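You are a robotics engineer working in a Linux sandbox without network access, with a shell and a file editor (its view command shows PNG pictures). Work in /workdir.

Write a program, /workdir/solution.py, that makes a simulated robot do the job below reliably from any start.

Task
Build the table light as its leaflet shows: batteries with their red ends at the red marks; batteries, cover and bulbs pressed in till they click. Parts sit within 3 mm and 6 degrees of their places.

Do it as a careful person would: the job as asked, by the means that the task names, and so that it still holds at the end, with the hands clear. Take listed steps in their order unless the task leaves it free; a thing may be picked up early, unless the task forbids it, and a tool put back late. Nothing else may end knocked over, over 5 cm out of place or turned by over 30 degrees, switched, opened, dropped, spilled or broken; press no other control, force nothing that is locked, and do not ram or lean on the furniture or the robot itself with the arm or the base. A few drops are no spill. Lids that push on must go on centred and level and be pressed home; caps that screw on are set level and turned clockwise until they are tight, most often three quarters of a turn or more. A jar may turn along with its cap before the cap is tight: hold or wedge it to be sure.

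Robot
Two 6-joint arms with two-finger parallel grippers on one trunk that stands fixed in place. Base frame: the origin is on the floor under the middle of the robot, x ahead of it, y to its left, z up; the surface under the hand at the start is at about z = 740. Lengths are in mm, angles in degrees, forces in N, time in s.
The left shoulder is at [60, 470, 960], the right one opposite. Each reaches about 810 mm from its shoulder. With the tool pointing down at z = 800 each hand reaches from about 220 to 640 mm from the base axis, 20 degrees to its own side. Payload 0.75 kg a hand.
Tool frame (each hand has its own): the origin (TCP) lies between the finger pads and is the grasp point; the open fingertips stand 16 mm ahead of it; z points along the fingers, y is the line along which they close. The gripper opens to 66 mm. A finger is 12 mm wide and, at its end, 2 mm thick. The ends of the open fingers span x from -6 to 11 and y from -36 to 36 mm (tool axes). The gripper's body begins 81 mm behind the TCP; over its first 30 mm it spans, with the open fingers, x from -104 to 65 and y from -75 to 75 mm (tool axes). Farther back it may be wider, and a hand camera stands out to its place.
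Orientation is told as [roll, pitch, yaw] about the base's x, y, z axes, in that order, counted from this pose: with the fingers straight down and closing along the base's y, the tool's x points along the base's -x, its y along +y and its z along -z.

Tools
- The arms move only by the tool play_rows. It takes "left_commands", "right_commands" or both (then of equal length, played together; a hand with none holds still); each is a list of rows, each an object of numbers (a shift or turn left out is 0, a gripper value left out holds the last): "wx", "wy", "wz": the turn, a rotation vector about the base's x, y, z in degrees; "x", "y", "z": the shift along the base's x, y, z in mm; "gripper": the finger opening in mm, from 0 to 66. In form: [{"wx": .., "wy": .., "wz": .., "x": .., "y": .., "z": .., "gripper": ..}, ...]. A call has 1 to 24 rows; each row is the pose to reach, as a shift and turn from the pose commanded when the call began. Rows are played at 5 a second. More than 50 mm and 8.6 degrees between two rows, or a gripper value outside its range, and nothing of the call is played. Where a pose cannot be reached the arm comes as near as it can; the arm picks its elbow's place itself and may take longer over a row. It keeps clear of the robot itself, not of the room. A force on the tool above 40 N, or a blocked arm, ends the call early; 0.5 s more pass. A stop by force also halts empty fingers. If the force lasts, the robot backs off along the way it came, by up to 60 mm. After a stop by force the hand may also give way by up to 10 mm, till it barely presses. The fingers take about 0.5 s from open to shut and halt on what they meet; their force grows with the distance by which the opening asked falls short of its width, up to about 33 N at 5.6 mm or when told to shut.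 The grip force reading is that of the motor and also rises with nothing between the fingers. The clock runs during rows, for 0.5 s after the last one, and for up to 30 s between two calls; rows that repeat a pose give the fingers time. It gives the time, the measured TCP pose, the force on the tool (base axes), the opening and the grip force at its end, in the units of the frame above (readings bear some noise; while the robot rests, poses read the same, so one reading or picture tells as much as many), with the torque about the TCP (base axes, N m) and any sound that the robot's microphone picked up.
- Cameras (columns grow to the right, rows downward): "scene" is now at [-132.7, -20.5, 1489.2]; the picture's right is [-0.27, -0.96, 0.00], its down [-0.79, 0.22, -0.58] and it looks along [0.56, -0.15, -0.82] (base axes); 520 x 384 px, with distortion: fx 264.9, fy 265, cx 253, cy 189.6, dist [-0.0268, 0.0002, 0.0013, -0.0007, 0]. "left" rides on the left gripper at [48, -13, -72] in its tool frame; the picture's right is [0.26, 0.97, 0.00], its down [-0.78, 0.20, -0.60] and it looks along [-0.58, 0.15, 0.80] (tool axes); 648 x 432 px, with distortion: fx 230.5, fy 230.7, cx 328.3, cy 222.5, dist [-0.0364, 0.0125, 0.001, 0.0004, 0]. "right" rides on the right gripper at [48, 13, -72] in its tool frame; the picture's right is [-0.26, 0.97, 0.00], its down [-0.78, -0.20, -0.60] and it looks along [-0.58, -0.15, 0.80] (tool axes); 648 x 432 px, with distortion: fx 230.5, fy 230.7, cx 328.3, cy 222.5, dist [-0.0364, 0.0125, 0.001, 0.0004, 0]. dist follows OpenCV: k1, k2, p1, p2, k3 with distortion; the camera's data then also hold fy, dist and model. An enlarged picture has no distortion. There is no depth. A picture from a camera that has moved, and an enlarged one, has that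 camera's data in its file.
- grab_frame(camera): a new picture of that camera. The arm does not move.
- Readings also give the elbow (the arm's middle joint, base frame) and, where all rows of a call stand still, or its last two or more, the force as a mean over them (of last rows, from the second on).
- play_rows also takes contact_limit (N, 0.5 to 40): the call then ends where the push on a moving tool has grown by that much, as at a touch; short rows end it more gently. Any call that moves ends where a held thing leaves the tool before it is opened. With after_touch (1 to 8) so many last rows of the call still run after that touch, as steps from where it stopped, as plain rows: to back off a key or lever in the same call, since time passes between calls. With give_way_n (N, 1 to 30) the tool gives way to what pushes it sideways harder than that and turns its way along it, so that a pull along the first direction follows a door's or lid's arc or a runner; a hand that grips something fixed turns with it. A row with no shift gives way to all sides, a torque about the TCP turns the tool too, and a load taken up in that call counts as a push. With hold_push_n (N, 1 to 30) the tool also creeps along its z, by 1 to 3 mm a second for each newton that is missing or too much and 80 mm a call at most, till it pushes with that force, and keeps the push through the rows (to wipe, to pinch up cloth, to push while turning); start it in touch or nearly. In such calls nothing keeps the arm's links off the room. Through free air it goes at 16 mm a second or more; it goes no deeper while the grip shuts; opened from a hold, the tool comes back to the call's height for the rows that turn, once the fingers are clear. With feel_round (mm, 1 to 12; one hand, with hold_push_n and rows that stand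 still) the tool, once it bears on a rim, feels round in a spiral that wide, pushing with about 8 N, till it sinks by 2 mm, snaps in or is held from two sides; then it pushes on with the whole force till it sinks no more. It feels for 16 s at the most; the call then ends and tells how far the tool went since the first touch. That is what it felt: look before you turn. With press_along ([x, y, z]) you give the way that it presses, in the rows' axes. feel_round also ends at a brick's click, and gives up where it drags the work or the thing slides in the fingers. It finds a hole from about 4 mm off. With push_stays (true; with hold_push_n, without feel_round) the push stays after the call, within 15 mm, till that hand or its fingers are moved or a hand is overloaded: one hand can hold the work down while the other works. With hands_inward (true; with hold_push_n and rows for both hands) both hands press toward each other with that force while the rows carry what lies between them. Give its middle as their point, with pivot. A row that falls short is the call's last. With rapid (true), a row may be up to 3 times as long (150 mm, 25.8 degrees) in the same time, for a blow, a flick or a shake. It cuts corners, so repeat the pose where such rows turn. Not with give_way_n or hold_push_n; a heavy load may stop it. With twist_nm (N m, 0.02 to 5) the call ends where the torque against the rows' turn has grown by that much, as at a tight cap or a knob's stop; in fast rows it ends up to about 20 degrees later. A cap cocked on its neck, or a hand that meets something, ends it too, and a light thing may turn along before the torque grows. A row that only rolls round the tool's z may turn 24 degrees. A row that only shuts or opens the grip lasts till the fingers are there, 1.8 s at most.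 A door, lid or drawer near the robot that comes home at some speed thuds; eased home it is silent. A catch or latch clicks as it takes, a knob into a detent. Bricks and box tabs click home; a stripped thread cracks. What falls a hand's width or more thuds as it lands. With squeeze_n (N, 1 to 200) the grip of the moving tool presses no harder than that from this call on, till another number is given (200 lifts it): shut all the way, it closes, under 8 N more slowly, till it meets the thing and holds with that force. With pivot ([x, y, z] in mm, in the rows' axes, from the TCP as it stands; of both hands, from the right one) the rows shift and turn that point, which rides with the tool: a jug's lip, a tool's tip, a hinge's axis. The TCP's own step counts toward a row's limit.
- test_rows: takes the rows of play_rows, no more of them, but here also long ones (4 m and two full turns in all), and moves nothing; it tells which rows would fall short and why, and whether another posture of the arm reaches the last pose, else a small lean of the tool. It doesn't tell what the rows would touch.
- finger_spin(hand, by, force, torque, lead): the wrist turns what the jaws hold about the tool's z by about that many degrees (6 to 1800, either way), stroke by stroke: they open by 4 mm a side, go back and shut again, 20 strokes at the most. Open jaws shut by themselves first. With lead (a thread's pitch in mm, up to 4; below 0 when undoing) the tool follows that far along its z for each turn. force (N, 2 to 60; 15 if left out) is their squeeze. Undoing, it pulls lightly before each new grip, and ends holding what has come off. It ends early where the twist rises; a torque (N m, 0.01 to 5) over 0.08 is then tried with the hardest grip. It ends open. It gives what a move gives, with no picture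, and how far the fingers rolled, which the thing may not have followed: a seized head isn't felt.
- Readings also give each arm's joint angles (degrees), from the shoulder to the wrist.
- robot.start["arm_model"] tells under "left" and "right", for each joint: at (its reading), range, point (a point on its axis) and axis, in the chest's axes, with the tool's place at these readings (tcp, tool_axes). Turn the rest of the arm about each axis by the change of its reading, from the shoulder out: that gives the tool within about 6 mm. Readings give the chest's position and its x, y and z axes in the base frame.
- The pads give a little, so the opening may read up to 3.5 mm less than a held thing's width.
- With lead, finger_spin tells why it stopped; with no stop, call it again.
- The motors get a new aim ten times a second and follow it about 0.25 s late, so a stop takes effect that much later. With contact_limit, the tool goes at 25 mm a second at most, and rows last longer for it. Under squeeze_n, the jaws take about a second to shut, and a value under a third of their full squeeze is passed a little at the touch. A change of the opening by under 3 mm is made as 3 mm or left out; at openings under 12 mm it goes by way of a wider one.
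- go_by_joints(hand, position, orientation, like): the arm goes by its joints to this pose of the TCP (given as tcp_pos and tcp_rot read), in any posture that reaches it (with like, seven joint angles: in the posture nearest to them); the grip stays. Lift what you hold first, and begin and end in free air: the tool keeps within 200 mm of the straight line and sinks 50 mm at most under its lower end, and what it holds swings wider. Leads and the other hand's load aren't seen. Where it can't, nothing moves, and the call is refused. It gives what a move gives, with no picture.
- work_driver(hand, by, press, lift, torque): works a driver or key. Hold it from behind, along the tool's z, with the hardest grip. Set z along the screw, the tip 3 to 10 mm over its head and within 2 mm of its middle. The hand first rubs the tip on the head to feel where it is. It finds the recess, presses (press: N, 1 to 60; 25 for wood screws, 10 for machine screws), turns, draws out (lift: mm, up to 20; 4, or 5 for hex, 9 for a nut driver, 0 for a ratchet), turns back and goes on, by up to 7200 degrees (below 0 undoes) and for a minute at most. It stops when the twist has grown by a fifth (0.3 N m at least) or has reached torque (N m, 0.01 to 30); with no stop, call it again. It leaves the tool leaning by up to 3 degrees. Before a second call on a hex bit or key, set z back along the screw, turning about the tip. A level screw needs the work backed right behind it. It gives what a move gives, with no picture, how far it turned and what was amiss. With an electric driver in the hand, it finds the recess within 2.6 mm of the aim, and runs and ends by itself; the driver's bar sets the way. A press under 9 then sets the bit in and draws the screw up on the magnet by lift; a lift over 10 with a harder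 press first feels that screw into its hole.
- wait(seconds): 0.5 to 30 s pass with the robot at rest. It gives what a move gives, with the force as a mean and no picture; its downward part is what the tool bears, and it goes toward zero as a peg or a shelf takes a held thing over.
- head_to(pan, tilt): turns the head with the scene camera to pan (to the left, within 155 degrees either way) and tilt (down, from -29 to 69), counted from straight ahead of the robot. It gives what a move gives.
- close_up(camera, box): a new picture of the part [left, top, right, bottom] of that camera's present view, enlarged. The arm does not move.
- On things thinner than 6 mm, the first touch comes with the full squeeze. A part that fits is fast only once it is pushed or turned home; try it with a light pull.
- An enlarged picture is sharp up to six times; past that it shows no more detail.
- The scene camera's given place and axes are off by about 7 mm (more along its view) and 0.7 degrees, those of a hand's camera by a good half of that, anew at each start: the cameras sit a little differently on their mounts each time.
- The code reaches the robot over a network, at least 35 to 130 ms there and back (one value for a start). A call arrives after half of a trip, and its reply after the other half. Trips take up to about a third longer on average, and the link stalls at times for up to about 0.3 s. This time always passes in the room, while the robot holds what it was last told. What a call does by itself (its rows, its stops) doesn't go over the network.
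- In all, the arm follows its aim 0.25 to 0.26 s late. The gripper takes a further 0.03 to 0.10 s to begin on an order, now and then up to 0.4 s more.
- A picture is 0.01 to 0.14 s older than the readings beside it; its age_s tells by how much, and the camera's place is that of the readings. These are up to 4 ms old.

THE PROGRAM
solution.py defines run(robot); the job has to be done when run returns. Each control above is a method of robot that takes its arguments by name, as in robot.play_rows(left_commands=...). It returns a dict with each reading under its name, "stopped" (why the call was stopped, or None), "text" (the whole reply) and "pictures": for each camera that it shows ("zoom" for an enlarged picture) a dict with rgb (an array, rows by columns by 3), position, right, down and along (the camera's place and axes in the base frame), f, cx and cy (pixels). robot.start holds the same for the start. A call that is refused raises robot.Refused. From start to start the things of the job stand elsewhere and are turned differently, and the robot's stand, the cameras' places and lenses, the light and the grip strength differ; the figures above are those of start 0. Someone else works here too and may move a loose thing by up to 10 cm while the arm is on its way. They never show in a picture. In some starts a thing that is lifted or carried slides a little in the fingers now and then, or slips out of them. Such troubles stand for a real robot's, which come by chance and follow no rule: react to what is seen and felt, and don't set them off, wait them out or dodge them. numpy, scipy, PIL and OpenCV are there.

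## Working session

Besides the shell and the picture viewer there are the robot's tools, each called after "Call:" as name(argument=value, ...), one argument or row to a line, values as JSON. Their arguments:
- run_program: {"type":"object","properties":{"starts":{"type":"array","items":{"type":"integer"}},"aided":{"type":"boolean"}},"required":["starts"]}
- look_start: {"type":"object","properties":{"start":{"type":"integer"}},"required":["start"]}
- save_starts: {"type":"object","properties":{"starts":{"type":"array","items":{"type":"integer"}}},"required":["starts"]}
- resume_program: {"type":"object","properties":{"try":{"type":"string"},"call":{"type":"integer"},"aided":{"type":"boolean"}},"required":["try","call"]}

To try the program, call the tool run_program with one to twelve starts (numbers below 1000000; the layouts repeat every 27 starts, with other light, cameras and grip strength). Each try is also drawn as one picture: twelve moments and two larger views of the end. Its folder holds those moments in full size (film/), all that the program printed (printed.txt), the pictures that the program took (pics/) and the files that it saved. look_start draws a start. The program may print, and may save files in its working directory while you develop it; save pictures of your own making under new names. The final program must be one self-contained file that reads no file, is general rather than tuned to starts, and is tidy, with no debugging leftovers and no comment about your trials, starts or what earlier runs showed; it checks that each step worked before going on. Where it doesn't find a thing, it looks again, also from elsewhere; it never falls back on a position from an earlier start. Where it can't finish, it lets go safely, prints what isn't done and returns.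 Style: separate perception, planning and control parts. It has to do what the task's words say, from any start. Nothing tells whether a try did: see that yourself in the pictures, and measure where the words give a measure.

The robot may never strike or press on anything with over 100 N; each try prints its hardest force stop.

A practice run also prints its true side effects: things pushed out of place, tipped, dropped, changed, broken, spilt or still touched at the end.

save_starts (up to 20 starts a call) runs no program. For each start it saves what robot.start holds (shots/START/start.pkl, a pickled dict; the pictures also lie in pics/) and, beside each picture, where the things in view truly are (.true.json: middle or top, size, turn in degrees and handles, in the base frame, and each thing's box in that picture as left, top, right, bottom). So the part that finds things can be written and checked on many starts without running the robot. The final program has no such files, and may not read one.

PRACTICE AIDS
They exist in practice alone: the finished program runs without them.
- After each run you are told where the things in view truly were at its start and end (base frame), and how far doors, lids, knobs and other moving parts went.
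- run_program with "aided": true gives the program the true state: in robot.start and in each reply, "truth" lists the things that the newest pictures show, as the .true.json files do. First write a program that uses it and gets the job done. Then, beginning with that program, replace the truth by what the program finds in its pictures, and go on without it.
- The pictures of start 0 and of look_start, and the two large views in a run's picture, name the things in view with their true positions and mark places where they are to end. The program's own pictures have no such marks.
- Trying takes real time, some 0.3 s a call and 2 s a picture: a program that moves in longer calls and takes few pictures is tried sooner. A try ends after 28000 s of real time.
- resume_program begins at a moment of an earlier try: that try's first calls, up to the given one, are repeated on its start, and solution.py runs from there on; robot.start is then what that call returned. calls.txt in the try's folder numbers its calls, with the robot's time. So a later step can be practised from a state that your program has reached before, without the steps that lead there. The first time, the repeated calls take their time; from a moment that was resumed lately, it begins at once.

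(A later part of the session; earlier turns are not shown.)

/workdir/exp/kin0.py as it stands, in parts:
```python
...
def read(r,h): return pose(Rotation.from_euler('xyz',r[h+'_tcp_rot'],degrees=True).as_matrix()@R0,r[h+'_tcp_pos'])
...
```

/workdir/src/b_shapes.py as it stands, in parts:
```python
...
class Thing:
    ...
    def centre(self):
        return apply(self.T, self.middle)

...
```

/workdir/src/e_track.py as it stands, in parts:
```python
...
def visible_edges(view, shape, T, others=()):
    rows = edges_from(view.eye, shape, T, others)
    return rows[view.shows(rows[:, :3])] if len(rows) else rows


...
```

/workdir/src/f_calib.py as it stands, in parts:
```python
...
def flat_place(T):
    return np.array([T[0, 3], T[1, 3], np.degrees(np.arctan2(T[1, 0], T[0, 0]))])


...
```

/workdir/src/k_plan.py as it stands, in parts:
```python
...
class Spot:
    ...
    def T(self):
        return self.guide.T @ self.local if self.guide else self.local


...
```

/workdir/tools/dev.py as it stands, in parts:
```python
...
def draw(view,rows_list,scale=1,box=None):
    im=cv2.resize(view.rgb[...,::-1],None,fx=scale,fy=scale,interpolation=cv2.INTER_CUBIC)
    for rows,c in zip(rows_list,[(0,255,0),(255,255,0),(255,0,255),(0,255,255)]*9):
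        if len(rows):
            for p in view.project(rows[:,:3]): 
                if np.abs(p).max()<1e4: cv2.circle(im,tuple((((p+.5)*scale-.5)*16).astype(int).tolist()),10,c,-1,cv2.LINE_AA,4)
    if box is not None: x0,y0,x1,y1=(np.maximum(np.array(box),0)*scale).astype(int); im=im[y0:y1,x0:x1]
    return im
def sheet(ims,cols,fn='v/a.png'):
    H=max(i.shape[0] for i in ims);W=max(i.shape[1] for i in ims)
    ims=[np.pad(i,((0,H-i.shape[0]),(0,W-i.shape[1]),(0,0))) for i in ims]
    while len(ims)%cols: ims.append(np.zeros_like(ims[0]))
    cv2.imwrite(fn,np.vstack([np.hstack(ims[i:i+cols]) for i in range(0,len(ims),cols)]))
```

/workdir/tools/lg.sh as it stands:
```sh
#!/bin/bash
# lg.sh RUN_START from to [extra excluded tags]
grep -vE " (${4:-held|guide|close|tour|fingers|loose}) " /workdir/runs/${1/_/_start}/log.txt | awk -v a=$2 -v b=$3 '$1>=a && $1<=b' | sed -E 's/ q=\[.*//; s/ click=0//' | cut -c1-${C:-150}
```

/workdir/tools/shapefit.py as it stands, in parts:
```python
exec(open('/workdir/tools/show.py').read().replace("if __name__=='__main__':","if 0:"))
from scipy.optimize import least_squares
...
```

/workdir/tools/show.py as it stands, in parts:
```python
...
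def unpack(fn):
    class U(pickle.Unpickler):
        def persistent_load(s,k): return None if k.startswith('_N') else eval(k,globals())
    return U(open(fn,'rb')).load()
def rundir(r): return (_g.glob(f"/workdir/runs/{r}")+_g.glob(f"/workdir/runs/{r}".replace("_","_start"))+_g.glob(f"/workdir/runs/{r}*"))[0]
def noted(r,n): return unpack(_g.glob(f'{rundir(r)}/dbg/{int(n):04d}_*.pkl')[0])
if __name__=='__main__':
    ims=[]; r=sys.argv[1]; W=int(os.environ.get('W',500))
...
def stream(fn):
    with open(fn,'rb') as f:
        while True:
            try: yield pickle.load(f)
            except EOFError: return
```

View /workdir/v/a.png

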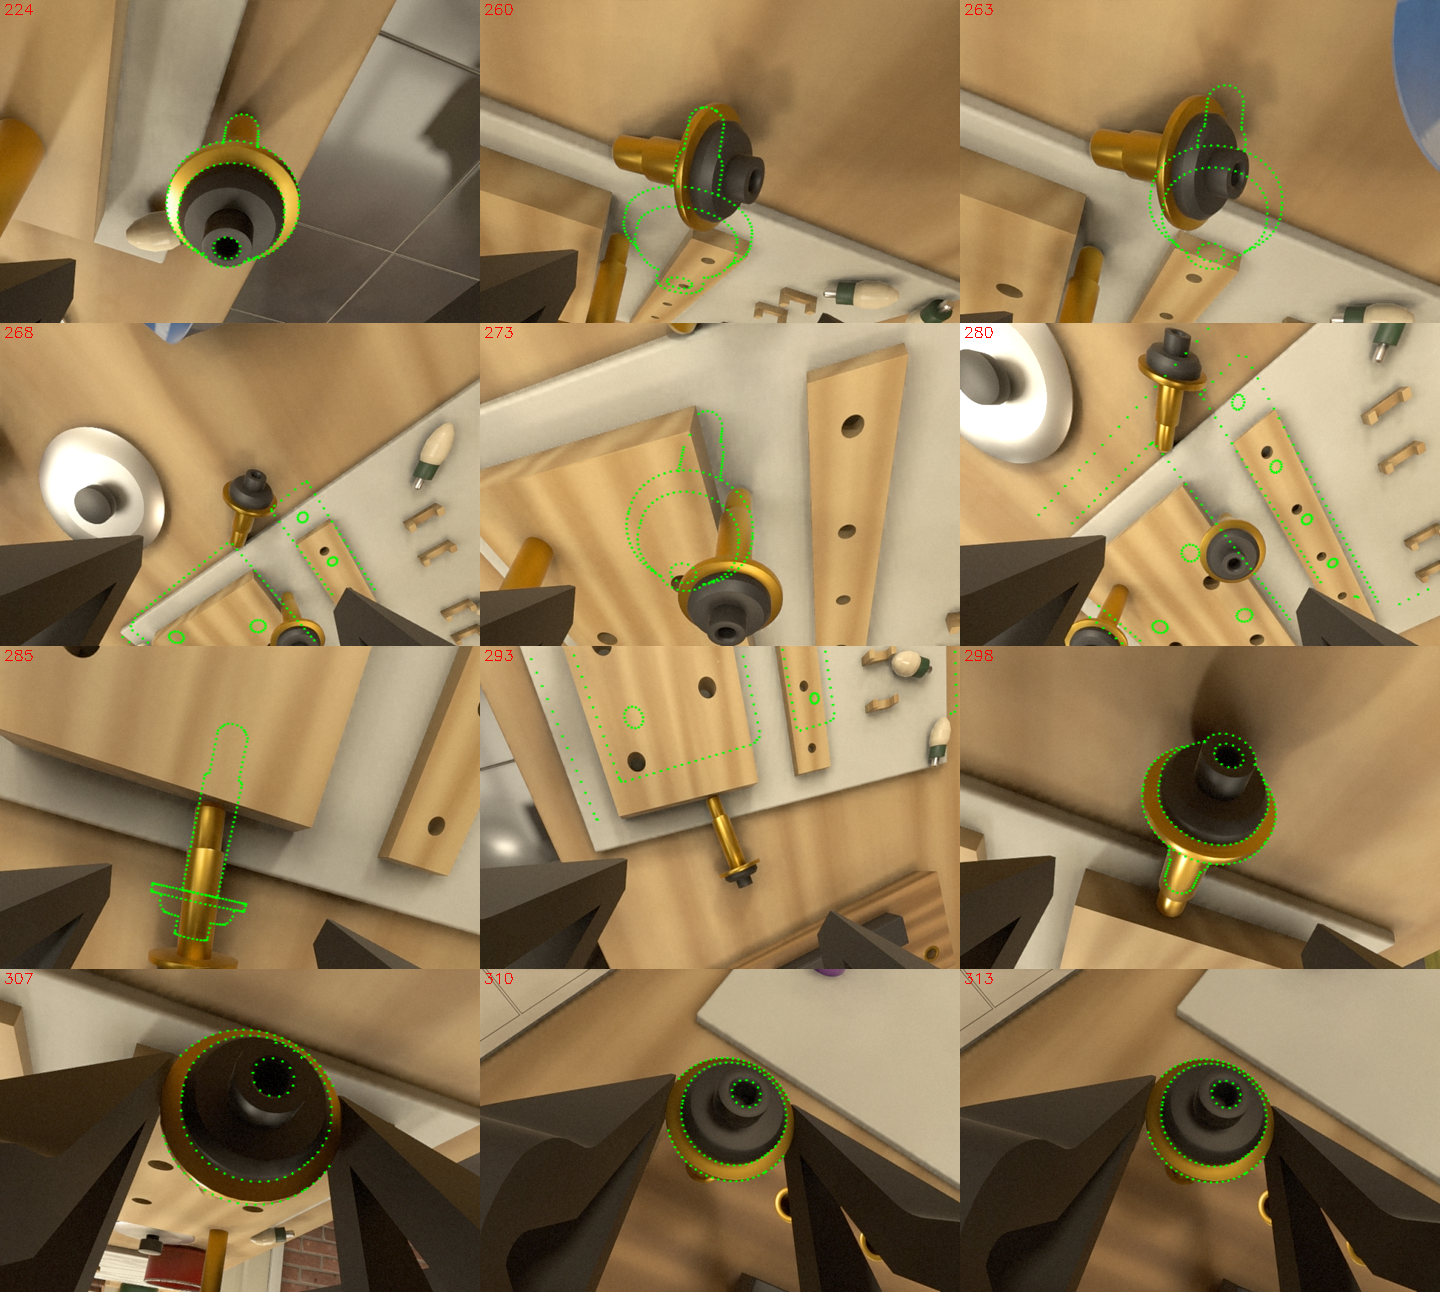

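```bash
cd /workdir && tools/lg.sh 030_40 96 160 'xxx'; ls runs/030_start40/dbg | awk -F_ '$1>=96 && $1<=150' | tr '\n' ' '
```

```text
96 c96 169s MOVE part=battery at=[490 455 755] arm=left cost=3.06 to=[514 11.0 779] seat=True
99 c98 173s loose share=0.96 n=85 like=0.72
100 c98 173s inspect d=[-0.9 1.6 -0.4 0.5 -1.3 -2.9] over=-1.66 grip=[0.0 80 0.0] w=14.00 open=26.00 cost=3.23
108 c106 184s close k=6 off=[0.5 -1.3 1.5]
109 c107 186s grip miss=[1.1 -0.8 2.0 0.1 -0.0 -0.8] width=0.00 f=[-2.4 -1.3 -0.3] ff=25.80
110 c109 189s TROUBLE why=the grip missed
111 c109 189s MOVE part=battery at=[489 456 754] arm=left cost=2.89 to=[514 11.0 779] seat=True
114 c111 194s loose share=0.10 n=161 like=0.12
117 c113 196s loose share=0.15 n=156 like=0.10
118 c113 196s TROUBLE why=battery: not found where it was
119 c113 196s travel goal=[2.0 19.0 94 0.0 68 -141] room=-90.99 n=4
122 c116 203s tour hand=left
123 c116 203s search missing={} doubtful=bulb[293. 405.]0.50 stem[397. 164.]0.46
124 c116 203s MOVE part=battery at=[516 451 743] arm=left cost=7.34 to=[411 233 774] seat=False
127 c118 209s loose share=0.93 n=174 like=0.94
128 c118 209s inspect d=[-0.8 0.9 1.8 -0.4 0.0 0.2] over=0.00 grip=[0.0 110 0.0] w=14.00 open=20.00 cost=5.69
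129 c118 209s travel goal=[-7.0 44 77 20.0 76 72] room=1.10 n=1
136 c125 218s close k=5 off=[1.6 -0.0 3.8]
137 c125 218s grip miss=[1.7 0.1 3.7 -0.7 0.8 0.3] width=19.80 f=[3.2 0.2 8.3] ff=0.00
138 c127 221s TROUBLE why=the fingers met something on the way down
139 c127 221s MOVE part=battery at=[516 452 744] arm=left cost=2.32 to=[514 11.0 779] seat=True
140 c127 221s travel goal=[10.0 39 78 -7.0 76 -83] room=0.76 n=1
143 c129 226s loose share=0.91 n=176 like=0.94
144 c129 226s inspect d=[0.3 -0.1 0.5 0.3 -0.0 -0.0] over=0.00 grip=[0.0 -80 0.0] w=14.00 open=20.00 cost=2.24
145 c129 226s travel goal=[6.0 41 80 -8.0 71 -86] room=1.25 n=1
153 c137 236s close k=6 off=[0.5 0.7 2.5]
154 c138 238s grip miss=[1.3 0.3 1.9 -0.0 -0.2 0.4] width=12.90 f=[-1.7 0.8 9.3] ff=33.20
156 c140 240s held share=1.00 n=80 d=[-0.2 0.1 -1.4 -0.4 0.2 0.5] w=12.90
159 c142 243s held share=0.86 n=81 d=[-0.2 0.0 0.3 -0.2 -0.7 0.4] w=12.90
160 c142 243s guide share=0.88 n=144 d=[0.6 0.6 0.6 -0.4 -0.1 0.3]
0099_loose.pkl 0114_loose.pkl 0117_loose.pkl 0122_tour.pkl 0127_loose.pkl 0143_loose.pkl 
```

```bash
cd /workdir && W=480 python3 tools/show.py 030_40 99 114 117 122 127 143; sed -n 95,112p runs/030_start40/calls.txt | cut -c1-200
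```

```text
95 167.1 s play_rows
96 168.9 s play_rows
97 173.2 s play_rows
98 173.2 s close_up
99 175.8 s play_rows
100 177.1 s play_rows
101 178.6 s play_rows
102 180.0 s play_rows
103 181.0 s play_rows
104 182.0 s play_rows
105 183.0 s play_rows
106 184.1 s play_rows
107 185.5 s play_rows
108 186.9 s play_rows
109 188.7 s play_rows
110 194.0 s play_rows
111 194.1 s close_up
112 196.2 s play_rows
```

View /workdir/v/a.png

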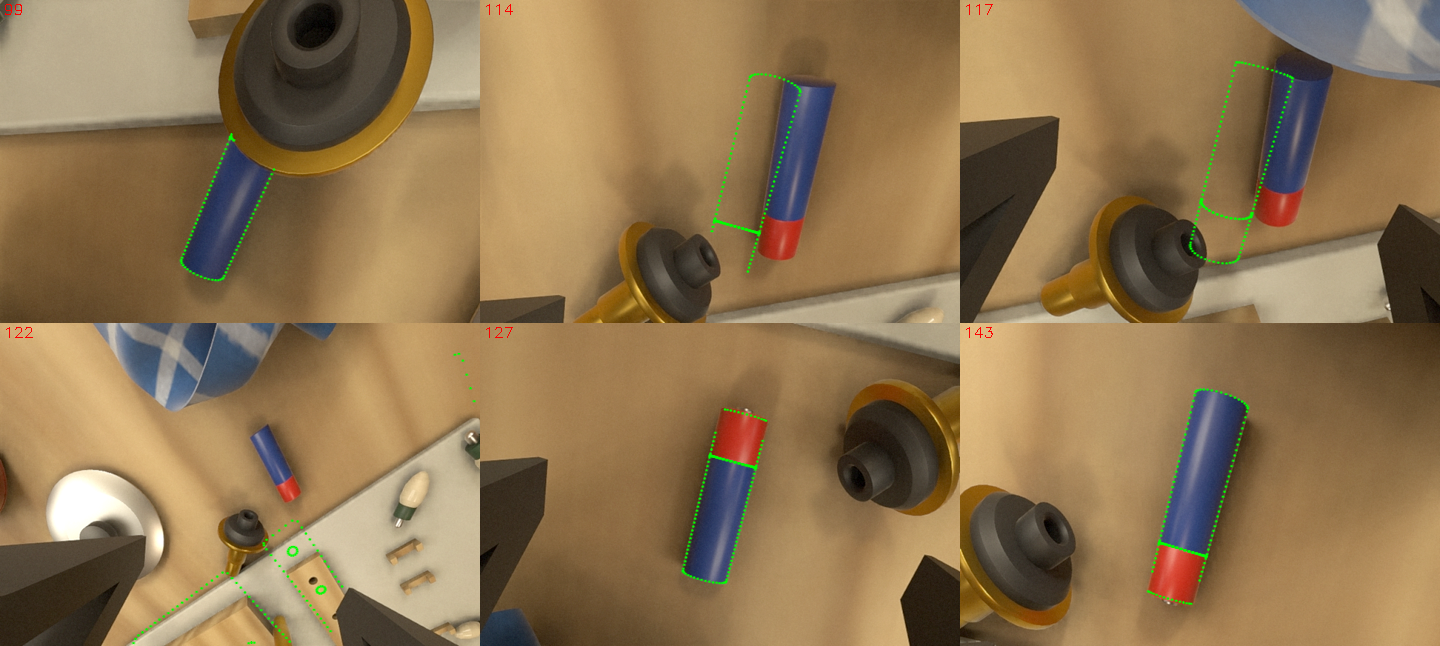

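```bash
cd /workdir && cat exp/dog.py; cat > /tmp/a.py <<'E'
exec(open('/workdir/tools/show.py').read().replace("__name__=='__main__'","False"))
d=rundir('030_40')
for i,c in enumerate(stream(d+'/dbg/calls.pkl')):
    if i<2: print(type(c), c if not isinstance(c,(tuple,list)) else [type(x) for x in c])
print(sorted(_g.glob(d+'/dbg/state*')))
E
python3 /tmp/a.py | cut -c1-1500
```

```text
import os,pickle,io,time as _time
_N=dict(n=0,calls=0,t=0.)
np.set_printoptions(precision=2,suppress=True,linewidth=250)
def _fmt(v):
    if isinstance(v,np.ndarray): return '['+' '.join(f'{x:.1f}'.replace('.0','') if abs(x)>20 else f'{x:.1f}' for x in v.ravel())+']'
    return f'{v:.2f}' if isinstance(v,(float,np.floating)) else str(v)
def _pack(o):
    f=io.BytesIO(); names={id(v):k for k,v in globals().items() if isinstance(v,(type,Thing,Blocks,Turned)) and getattr(v,'__module__',__name__)==Thing.__module__}
    names.update({id(v):f'STEMS[{k}]' for k,v in STEMS.items()}); names.update({id(v):f'SHADES["{k}"]' for k,v in SHADES.items()})
    class P(pickle.Pickler):
        def persistent_id(s,x):
            if isinstance(x,_Rec): return '_N["robot"]'
            return names.get(id(x))
        def reducer_override(s,x):
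            if type(x) is View: return View,(x.rgb,x.f,x.centre,x.T,x.blinds,x.source)
            return NotImplemented
    P(f).dump(o); return f.getvalue()
def _unpack(fn):
    class U(pickle.Unpickler):
        def persistent_load(s,k): return eval(k,globals())
    return U(open(fn,'rb')).load()
def note(tag,view=None,things=(),others=(),**d):
    _N['n']+=1; n=_N['n']
    if tag=='TROUBLE' and 'no click here' not in d['why']:
        _N['bad']=_N.get('bad',0)+1
        if _N['bad']>MAXBAD: open('log.txt','a').write(f"GIVE UP {d}\n"); raise KeyboardInterrupt('too many troubles')
    if tag[0]=='~':
        with open('dbg/data.pkl','ab') as f: pickle.dump((n,tag,d),f)
        return
    with open('log.txt','a') as f: print(f"{n} c{_N['calls']} {_N['t']:.0f}s {tag} "+' '.join(f'{k}={_fmt(v)}' for k,v in d.items() if not isinstance(v,str) or v),file=f)
    if view is not None: open(f'dbg/{n:04d}_{tag}.pkl','wb').write(_pack(dict(view=view,things=list(things),others=list(others),d=d)))
def checkpoint(b): open(f"dbg/state_{_N['calls']}.pkl",'wb').write(_pack(b))
class _Rec:
    def __init__(s,r): s._r=r; s.start=r.start; s.Refused=r.Refused
    def __getattr__(s,k):
        f=getattr(s._r,k)
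        def g(**a):
            r=f(**a); _N['calls']+=1; _N['t']=r.get('time',_N['t'])
            if k!='close_up':
                with open('dbg/calls.pkl','ab') as h: pickle.dump((_N['calls'],k,a,{x:y for x,y in r.items() if x not in('pictures','truth')}),h)
            if r.get('stopped'): note('STOP',why=r['stopped'],text=r['text'])
            return r
        return g
_run=run
def run(robot):
    import signal,threading,sys; os.makedirs('dbg',exist_ok=True)
    def boom(*a): raise TimeoutError('watchdog')
    try: signal.signal(signal.SIGALRM,boom); signal.alarm(LIMIT)
    except Exception as e: print('no alarm',e)
    def die(): print('watchdog kill'); sys.stdout.flush(); os._exit(3)
    t=threading.Timer(LIMIT+30,die); t.daemon=True; t.start(); _N['robot']=robot=_Rec(robot)
    try:
        if RESUME:
            b=_unpack(RESUME); _N['calls']=int(RESUME.split('_')[-1][:-4]); resume(b)
        else: _run(robot)
    except KeyboardInterrupt as e: print(e)
    finally: t.cancel(); signal.alarm(0)
def resume(b):
    if not hasattr(b,'bench'):
        b.bench=b.scout.bench; b.planner.base_weighed=None
        for a in b.crew.arms: a.misses=[]; a.astray=False
        for s in b.bench.seats: s.tolerance=.9 if 'shade' in s.name else .45
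    for t in [*b.bench.parts,b.bench.base]:
        t.__dict__.setdefault('refusals',Counter())
    for s in b.bench.seats: s.rank=s.on.shape.length if s.name=='bulb' else 0
    for s in b.bench.seats: s.__dict__.setdefault('mute',False)
    try: b.build()
    except Trouble as t: print('Stopped',t)
    b.finish()
<class 'tuple'> [<class 'int'>, <class 'str'>, <class 'dict'>, <class 'dict'>]
<class 'tuple'> [<class 'int'>, <class 'str'>, <class 'dict'>, <class 'dict'>]
['/workdir/runs/030_start40/dbg/state_109.pkl', '/workdir/runs/030_start40/dbg/state_116.pkl', '/workdir/runs/030_start40/dbg/state_127.pkl', '/workdir/runs/030_start40/dbg/state_167.pkl', '/workdir/runs/030_start40/dbg/state_215.pkl', '/workdir/runs/030_start40/dbg/state_241.pkl', '/workdir/runs/030_start40/dbg/state_247.pkl', '/workdir/runs/030_start40/dbg/state_253.pkl', '/workdir/runs/030_start40/dbg/state_259.pkl', '/workdir/runs/030_start40/dbg/state_376.pkl', '/workdir/runs/030_start40/dbg/state_405.pkl', '/workdir/runs/030_start40/dbg/state_435.pkl', '/workdir/runs/030_start40/dbg/state_466.pkl', '/workdir/runs/030_start40/dbg/state_50.pkl', '/workdir/runs/030_start40/dbg/state_533.pkl', '/workdir/runs/030_start40/dbg/state_652.pkl', '/workdir/runs/030_start40/dbg/state_96.pkl']
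```

```bash
cd /workdir && cat > /tmp/a.py <<'E'
exec(open('/workdir/tools/show.py').read().replace("__name__=='__main__'","False"))
d=rundir('030_40')
b=unpack(d+'/dbg/state_96.pkl')
B=b.bench
print('tray',flat_place(B.tray.T))
for p in B.parts: print(p.name,p.shape.length if hasattr(p.shape,'length') else '',p.centre.round(1),p.T[:3,2].round(2),round(p.credit,2))
ims=[]
print([f.split('/')[-1] for f in sorted(_g.glob(d+'/dbg/00*'))])
for n in (53,54,69,99):
    try: D=noted('030_40',n)
    except Exception as e: print(n,e); continue
    v=D['view']
    im=draw(v,[visible_edges(v,t.shape,t.T) for t in [B.tray,*B.parts]],700/v.size[0]); cv2.putText(im,str(n),(3,14),0,.5,(0,0,255),1); ims.append(im)
sheet(ims,2)
E
python3 /tmp/a.py | cut -c1-1500
```

```text
tray [461.3  308.29  -0.36]
cover  [ 582.4 -112.7  755.3] [0.   0.21 0.98] 1.0
stem 60.0 [470.1 440.9 770. ] [0.   0.01 1.  ] 0.8
stem 80.0 [445.4 373.5 788. ] [0. 0. 1.] 0.66
stem 60.0 [277.1 343.1 770. ] [-0.  0.  1.] 0.62
stem 100.0 [346.5 381.1 799.1] [-0.  0.  1.] 0.58
blue shade 40 [ 566.9 -321.9  768.4] [-0.01 -0.02  1.  ] 0.78
red shade 40 [ 265.6 -355.1  764.2] [-0.26  0.01  0.97] 0.83
yellow shade 40 [ 302.  -280.8  768.1] [-0.  0.  1.] 0.58
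green shade 40 [ 373.4 -238.4  768.2] [0.01 0.   1.  ] 0.73
purple shade 40 [ 570.4 -244.3  768.1] [-0.01  0.    1.  ] 0.88
bulb 39.1 [583.5 404.5 755.3] [0.76 0.64 0.08] 0.77
bulb 39.1 [586.3 249.4 755.4] [-0.98  0.2   0.09] 0.79
bulb 39.1 [613.5 199.2 755.4] [0.18 0.98 0.1 ] 0.73
bulb 39.1 [625.6 410.6 755.4] [ 0.34 -0.94  0.04] 0.8
bulb 39.1 [293.2 405.5 754.9] [0.9  0.35 0.24] 0.5
battery 48.75 [433.2   0.6 779.4] [-0.99 -0.13  0.  ] 0.86
battery 48.75 [490.3 454.8 754.8] [-0.35 -0.88  0.34] 0.66
stem 80.0 [397.1 163.6 757.2] [-0.03 -1.    0.09] 0.46
['0001_wide.pkl', '0002_leaflet.pkl', '0005_tour.pkl', '0008_fingers.pkl', '0011_fingers.pkl', '0014_tour.pkl', '0017_tour.pkl', '0020_tour.pkl', '0023_tour.pkl', '0026_tour.pkl', '0029_tour.pkl', '0032_fingers.pkl', '0035_fingers.pkl', '0038_tour.pkl', '0041_tour.pkl', '0044_tour.pkl', '0047_tour.pkl', '0050_tour.pkl', '0054_tour.pkl', '0058_dragfrom.pkl', '0065_base.pkl', '0069_loose.pkl', '0079_held.pkl', '0082_held.pkl', '0083_guide.pkl', '0085_held.pkl', '0086_guide.pkl', '0099_loose.pkl']
53 list index out of range
```

View /workdir/v/a.png

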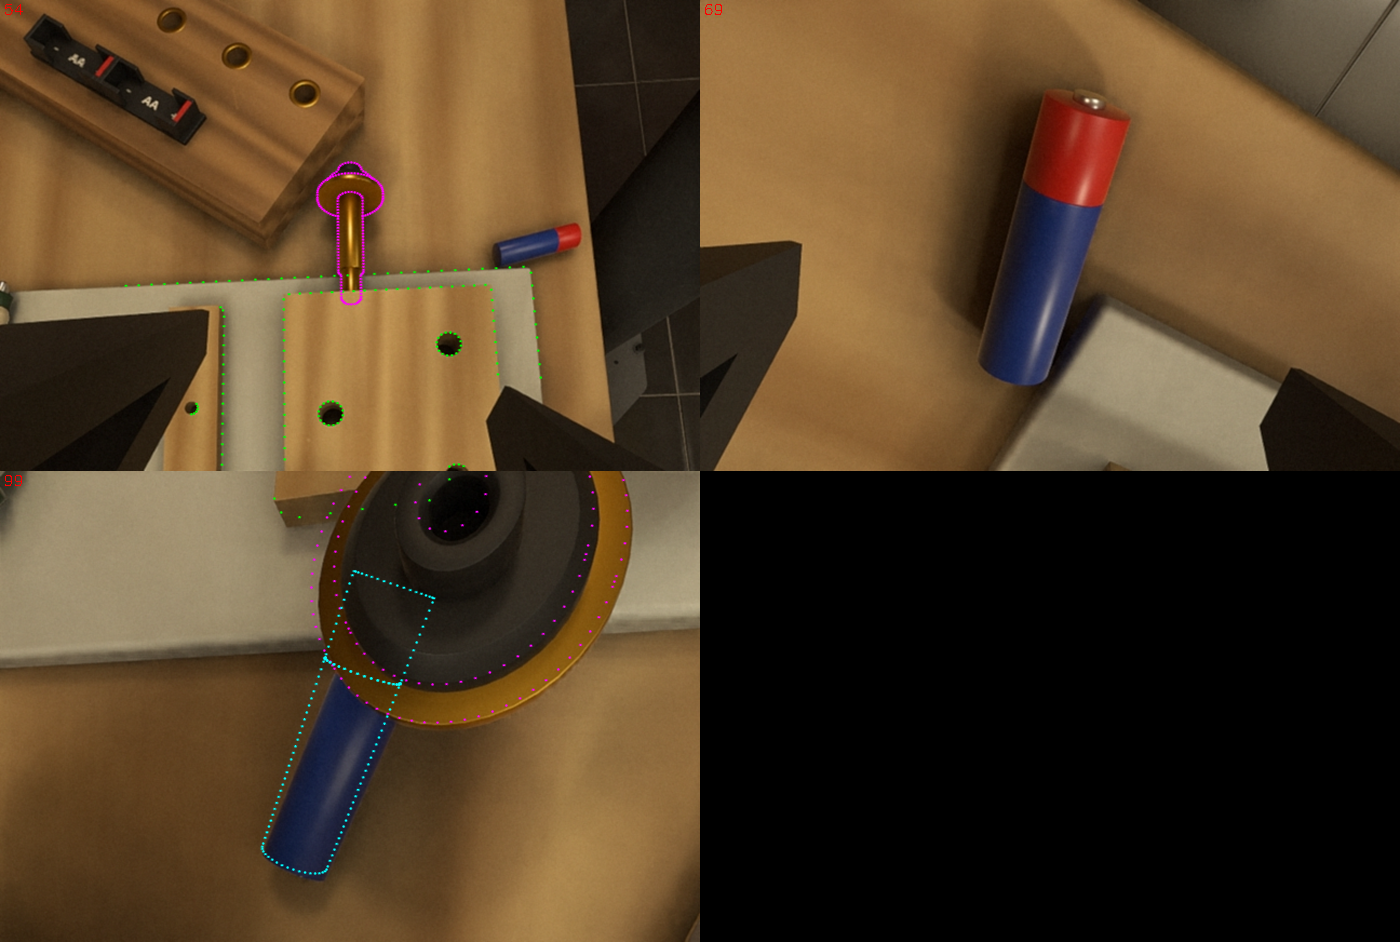

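```bash
cd /workdir && cat src/f_calib.py src/g_eyes.py
```

```text
# ======================================================================================
# Perception, part 2: where the arms and cameras truly are
# ======================================================================================

CAMERA_NOISE = {"scene": spread(0.3, 0.3, 0.3, 0.02, 0.02, 0.02),
                "left": spread(0.7, 0.7, 0.7, 0.2, 0.2, 0.2),
                "right": spread(0.7, 0.7, 0.7, 0.2, 0.2, 0.2)}
SHAPE_NOISE = spread(0.2, 0.2, 0.3, 0.1, 0.1, 0.1)


def lever(frm, to):
    """Turns a twist about one point into the same twist about another."""
    M = np.eye(6)
    M[:3, 3:] = np.radians(np.cross(np.eye(3), to - frm)).T
    return M


def flat_pose(x, y, yaw, z=TABLE_Z):
    return pose(about(2, yaw), np.stack(np.broadcast_arrays(x, y, z), axis=-1))


def flat_place(T):
    return np.array([T[0, 3], T[1, 3], np.degrees(np.arctan2(T[1, 0], T[0, 0]))])


class Calibration:
    """Least squares over sightings of the big flat things. The unknowns are each arm's joint
    offsets and camera mount, the scene camera's pose, and x, y and yaw of each of those things."""

    def __init__(self):
        self.slot, self.value, self.prior, self.sizes = {}, np.zeros(0), np.zeros(0), np.zeros(0)
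        self.cov, self.sightings, self.mounts = np.zeros((0, 0)), [], {}
        for hand in SIDE:
            self._add(hand, np.zeros(12), [2.2] * 6 + [2.5, 2.5, 5.5] + [0.3] * 3)
        self._add("scene", np.zeros(6), [6, 6, 12, 0.7, 0.7, 0.7])

    def _add(self, name, value, sizes):
        self.slot[name] = slice(len(self.value), len(self.value) + len(value))
        self.value, self.prior = np.r_[self.value, value], np.r_[self.prior, value]
        self.sizes = np.r_[self.sizes, sizes]
        self.cov = block_diag(self.cov, spread(*sizes))

    def add_landmark(self, name, T):
        self._add(name, flat_place(T), [20, 20, 4])

    def landmark(self, name):
        return flat_pose(*self.value[self.slot[name]])

    def offsets(self, hand):
        return self.value[self.slot[hand]][:6]

    def mount_error(self, hand):
        error = self.value[self.slot[hand]][6:]
        return pose(rot(error[3:]), error[:3])

    def camera(self, source):
        """The true pose of the camera that took a picture."""
        name, q, said = source
        if name == "scene":
            return twist_pose(self.value[self.slot[name]], said[:3, 3]) @ said
        return (forward(name, q + self.offsets(name)) @ inv(forward(name, q)) @ said
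                @ self.mount_error(name))

    def _slope(self, source, centre, landmark=None):
        """How the unknowns move a thing as that camera would place it, less its own motion;
        and the covariance of what they leave unexplained."""
        name, q, _ = source
        T, J = self.camera(source), np.zeros((6, len(self.value)))
        from_eye = lever(T[:3, 3], centre)
        if name == "scene":
            J[:, self.slot[name]] = from_eye
        else:
            J[:, self.slot[name]] = np.c_[jacobian(name, q + self.offsets(name), centre),
                                          from_eye @ block_diag(T[:3, :3], T[:3, :3])]
        if landmark:
            J[:, self.slot[landmark]] = -lever(self.landmark(landmark)[:3, 3], centre)[:, [0, 1, 5]]
        return J, from_eye @ CAMERA_NOISE[name] @ from_eye.T + SHAPE_NOISE

    def doubt(self, source, centre, landmark=None):
        """The covariance of the twist by which a thing at centre may seem displaced."""
        J, noise = self._slope(source, centre, landmark)
        return J @ self.cov @ J.T + noise

    def gain(self, source, centre, landmark):
        """How much a sighting of the landmark from there would tell."""
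        J, noise = self._slope(source, centre, landmark)
        return np.linalg.slogdet(np.eye(6) + np.linalg.solve(2 * noise, J @ self.cov @ J.T))[1]

    def sight(self, view, landmark, fit):
        back = inv(view.T)
        self.sightings.append((view.source, landmark, back @ fit.T, apply(back, fit.centre), fit.info))

    def sight_fingers(self, hand, said_mount, fit):
        """Takes in where a hand's own fingers show, with its camera at said_mount."""
        seen = inv(said_mount) @ inv(fit.T) @ said_mount
        back = block_diag(said_mount[:3, :3], said_mount[:3, :3])
        J = lever(said_mount[:3, 3], fit.centre) @ back
        info = np.linalg.solve(np.eye(6) + fit.info @ SHAPE_NOISE, fit.info)
        self.mounts[hand] = (np.r_[seen[:3, 3], rotvec(seen[:3, :3])], J.T @ info @ J)

    def solve(self, rounds=4):
        for _ in range(rounds):
            info = np.diag(self.sizes ** -2.0)
            pull = info @ (self.prior - self.value)
            for hand, (error, weight) in self.mounts.items():
                own = slice(self.slot[hand].start + 6, self.slot[hand].stop)
                info[own, own] += weight
                pull[own] += weight @ (error - self.value[own])
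            for sighting in self.sightings:
                J, weight, miss = self._term(*sighting)
                info += J.T @ weight @ J
                pull -= J.T @ weight @ miss
            self.cov = np.linalg.inv(info)
            self.value = self.value + self.cov @ pull

    def _term(self, source, landmark, seen, centre, info):
        T = self.camera(source)
        centre = apply(T, centre)
        J, noise = self._slope(source, centre, landmark)
        miss = twist_between(self.landmark(landmark), T @ seen, centre)
        weight = np.linalg.solve(np.eye(6) + info @ noise, info)
        surprise = miss @ np.linalg.solve(np.eye(6) + weight @ J @ self.cov @ J.T, weight) @ miss
        return J, weight / (1 + surprise / 25), miss


# ======================================================================================
# Perception, part 3: taking pictures
# ======================================================================================

OVERVIEW_FOCAL = 1300.0
# The bench as rows of (x range, y range, height), for the scene camera to cover.
OVERVIEW_ROWS = [((170, 420), (-580, 540), 750), ((420, 760), (-640, 560), 750)]


def said_pose(picture):
    U, _, V = np.linalg.svd(np.c_[picture["right"], picture["down"], picture["along"]])
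    return pose(U @ V, picture["position"])


def pixel_of(lens, slopes):
    """Where rays (x/z, y/z) fall in a camera's plain picture."""
    k = np.r_[lens.get("dist", np.zeros(5))]
    r2 = (slopes ** 2).sum(axis=-1, keepdims=True)
    return lens["f"] * slopes * (1 + k[0] * r2 + k[1] * r2 ** 2) + (lens["cx"], lens["cy"])


def slopes_to(T, points):
    local = apply(inv(T), points)
    return local[..., :2] / np.maximum(local[..., 2:], 10.0)


class Eyes:
    """Turns the cameras' pictures into calibrated views."""

    def __init__(self, robot, calibration):
        self.robot, self.calibration = robot, calibration
        self.lens = robot.start["pictures"]

    def _close_up(self, camera, middle, width):
        """An enlargement of so many pixels' width round the middle."""
        size = np.array(self.lens[camera]["rgb"].shape[1::-1])
        box = np.round(size * np.clip(width / size[0], 1 / 6, 1.0)).astype(int)
        corner = np.clip(np.round(middle - box / 2), 0, size - box).astype(int)
        reply = self.robot.close_up(camera=camera, box=[*corner.tolist(), *(corner + box).tolist()])
        return reply["pictures"]["zoom"]

    def _close_up_of(self, camera, T, points, least):
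        lens = self.lens[camera]
        size = np.array(lens["rgb"].shape[1::-1])
        pixels = np.clip(pixel_of(lens, np.clip(slopes_to(T, points), -2, 2)), 0, size)
        lo, hi = pixels.min(axis=0), pixels.max(axis=0)
        return self._close_up(camera, (lo + hi) / 2, max(((hi - lo) / size).max(), least) * size[0])

    def _view(self, picture, source=None, blinds=()):
        source = source or ("scene", None, said_pose(picture))
        return View(picture["rgb"], picture["f"], (picture["cx"], picture["cy"]),
                    self.calibration.camera(source), blinds, source)

    def from_hand(self, arm, points, least=0.3):
        """A view from the hand that just holds the points, and at least that share of the field."""
        picture = self._close_up_of(arm.hand, arm.tool @ arm.mount, points, least)
        source = (arm.hand, arm.q, forward(arm.hand, arm.q) @ arm.said_mount)
        note('~drift', hand=arm.hand, d=twist_between(source[2], said_pose(picture)))  #D
        return self._view(picture, source, finger_blinds(arm.mount, arm.width))

    def from_head(self, points):
        T = self.calibration.camera(("scene", None, said_pose(self.whole)))
        return self._view(self._close_up_of("scene", T, points, 0.0))

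    def aim_head(self, pan, tilt):
        self.robot.head_to(pan=pan, tilt=tilt)
        self.whole = self.robot.grab_frame(camera="scene")["pictures"]["scene"]

    def overview(self):
        """The whole bench, stitched from enlargements of the scene camera's picture."""
        width = self.whole["rgb"].shape[1] * self.whole["f"] / OVERVIEW_FOCAL
        tiles = []
        for xs, ys, z in OVERVIEW_ROWS:
            corners = [(x, y, z) for x in xs for y in ys]
            pixels = pixel_of(self.whole, slopes_to(said_pose(self.whole), corners))
            lo, hi = pixels.min(axis=0), pixels.max(axis=0)
            count = int(np.ceil((hi[0] - lo[0]) / (0.93 * width)))
            for u in np.linspace(lo[0] + width / 2, hi[0] - width / 2, count):
                tiles.append(self._close_up("scene", np.array([u, (lo[1] + hi[1]) / 2]), width))
        return self._view(stitch(tiles, self.whole))


def stitch(tiles, whole):
    """One picture from enlargements of the whole one, each brought to the whole one's colours."""
    spans = [(np.array([[0, 0], tile["rgb"].shape[1::-1]]) - (tile["cx"], tile["cy"])) / tile["f"]
             for tile in tiles]
    lo, hi = np.min(spans, axis=(0, 1)), np.max(spans, axis=(0, 1))
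    size, centre = tuple(((hi - lo) * OVERVIEW_FOCAL).astype(int).tolist()), -lo * OVERVIEW_FOCAL
    rgb = np.zeros((size[1], size[0], 3), np.uint8)
    for tile, span in zip(tiles, spans):
        (u0, v0), (u1, v1) = np.maximum(np.round(pixel_of(whole, span)), 0).astype(int)
        gain = whole["rgb"][v0:v1, u0:u1].mean(axis=(0, 1)) / tile["rgb"].mean(axis=(0, 1))
        k = OVERVIEW_FOCAL / tile["f"]
        M = np.c_[k * np.eye(2), centre - k * np.array([tile["cx"], tile["cy"]])]
        inside = cv2.warpAffine(np.full(tile["rgb"].shape[:2], 255, np.uint8), M, size) == 255
        rgb[inside] = cv2.warpAffine(np.clip(tile["rgb"] * gain, 0, 255), M, size)[inside]
    return dict(tiles[0], rgb=rgb, f=OVERVIEW_FOCAL, cx=centre[0], cy=centre[1])
```

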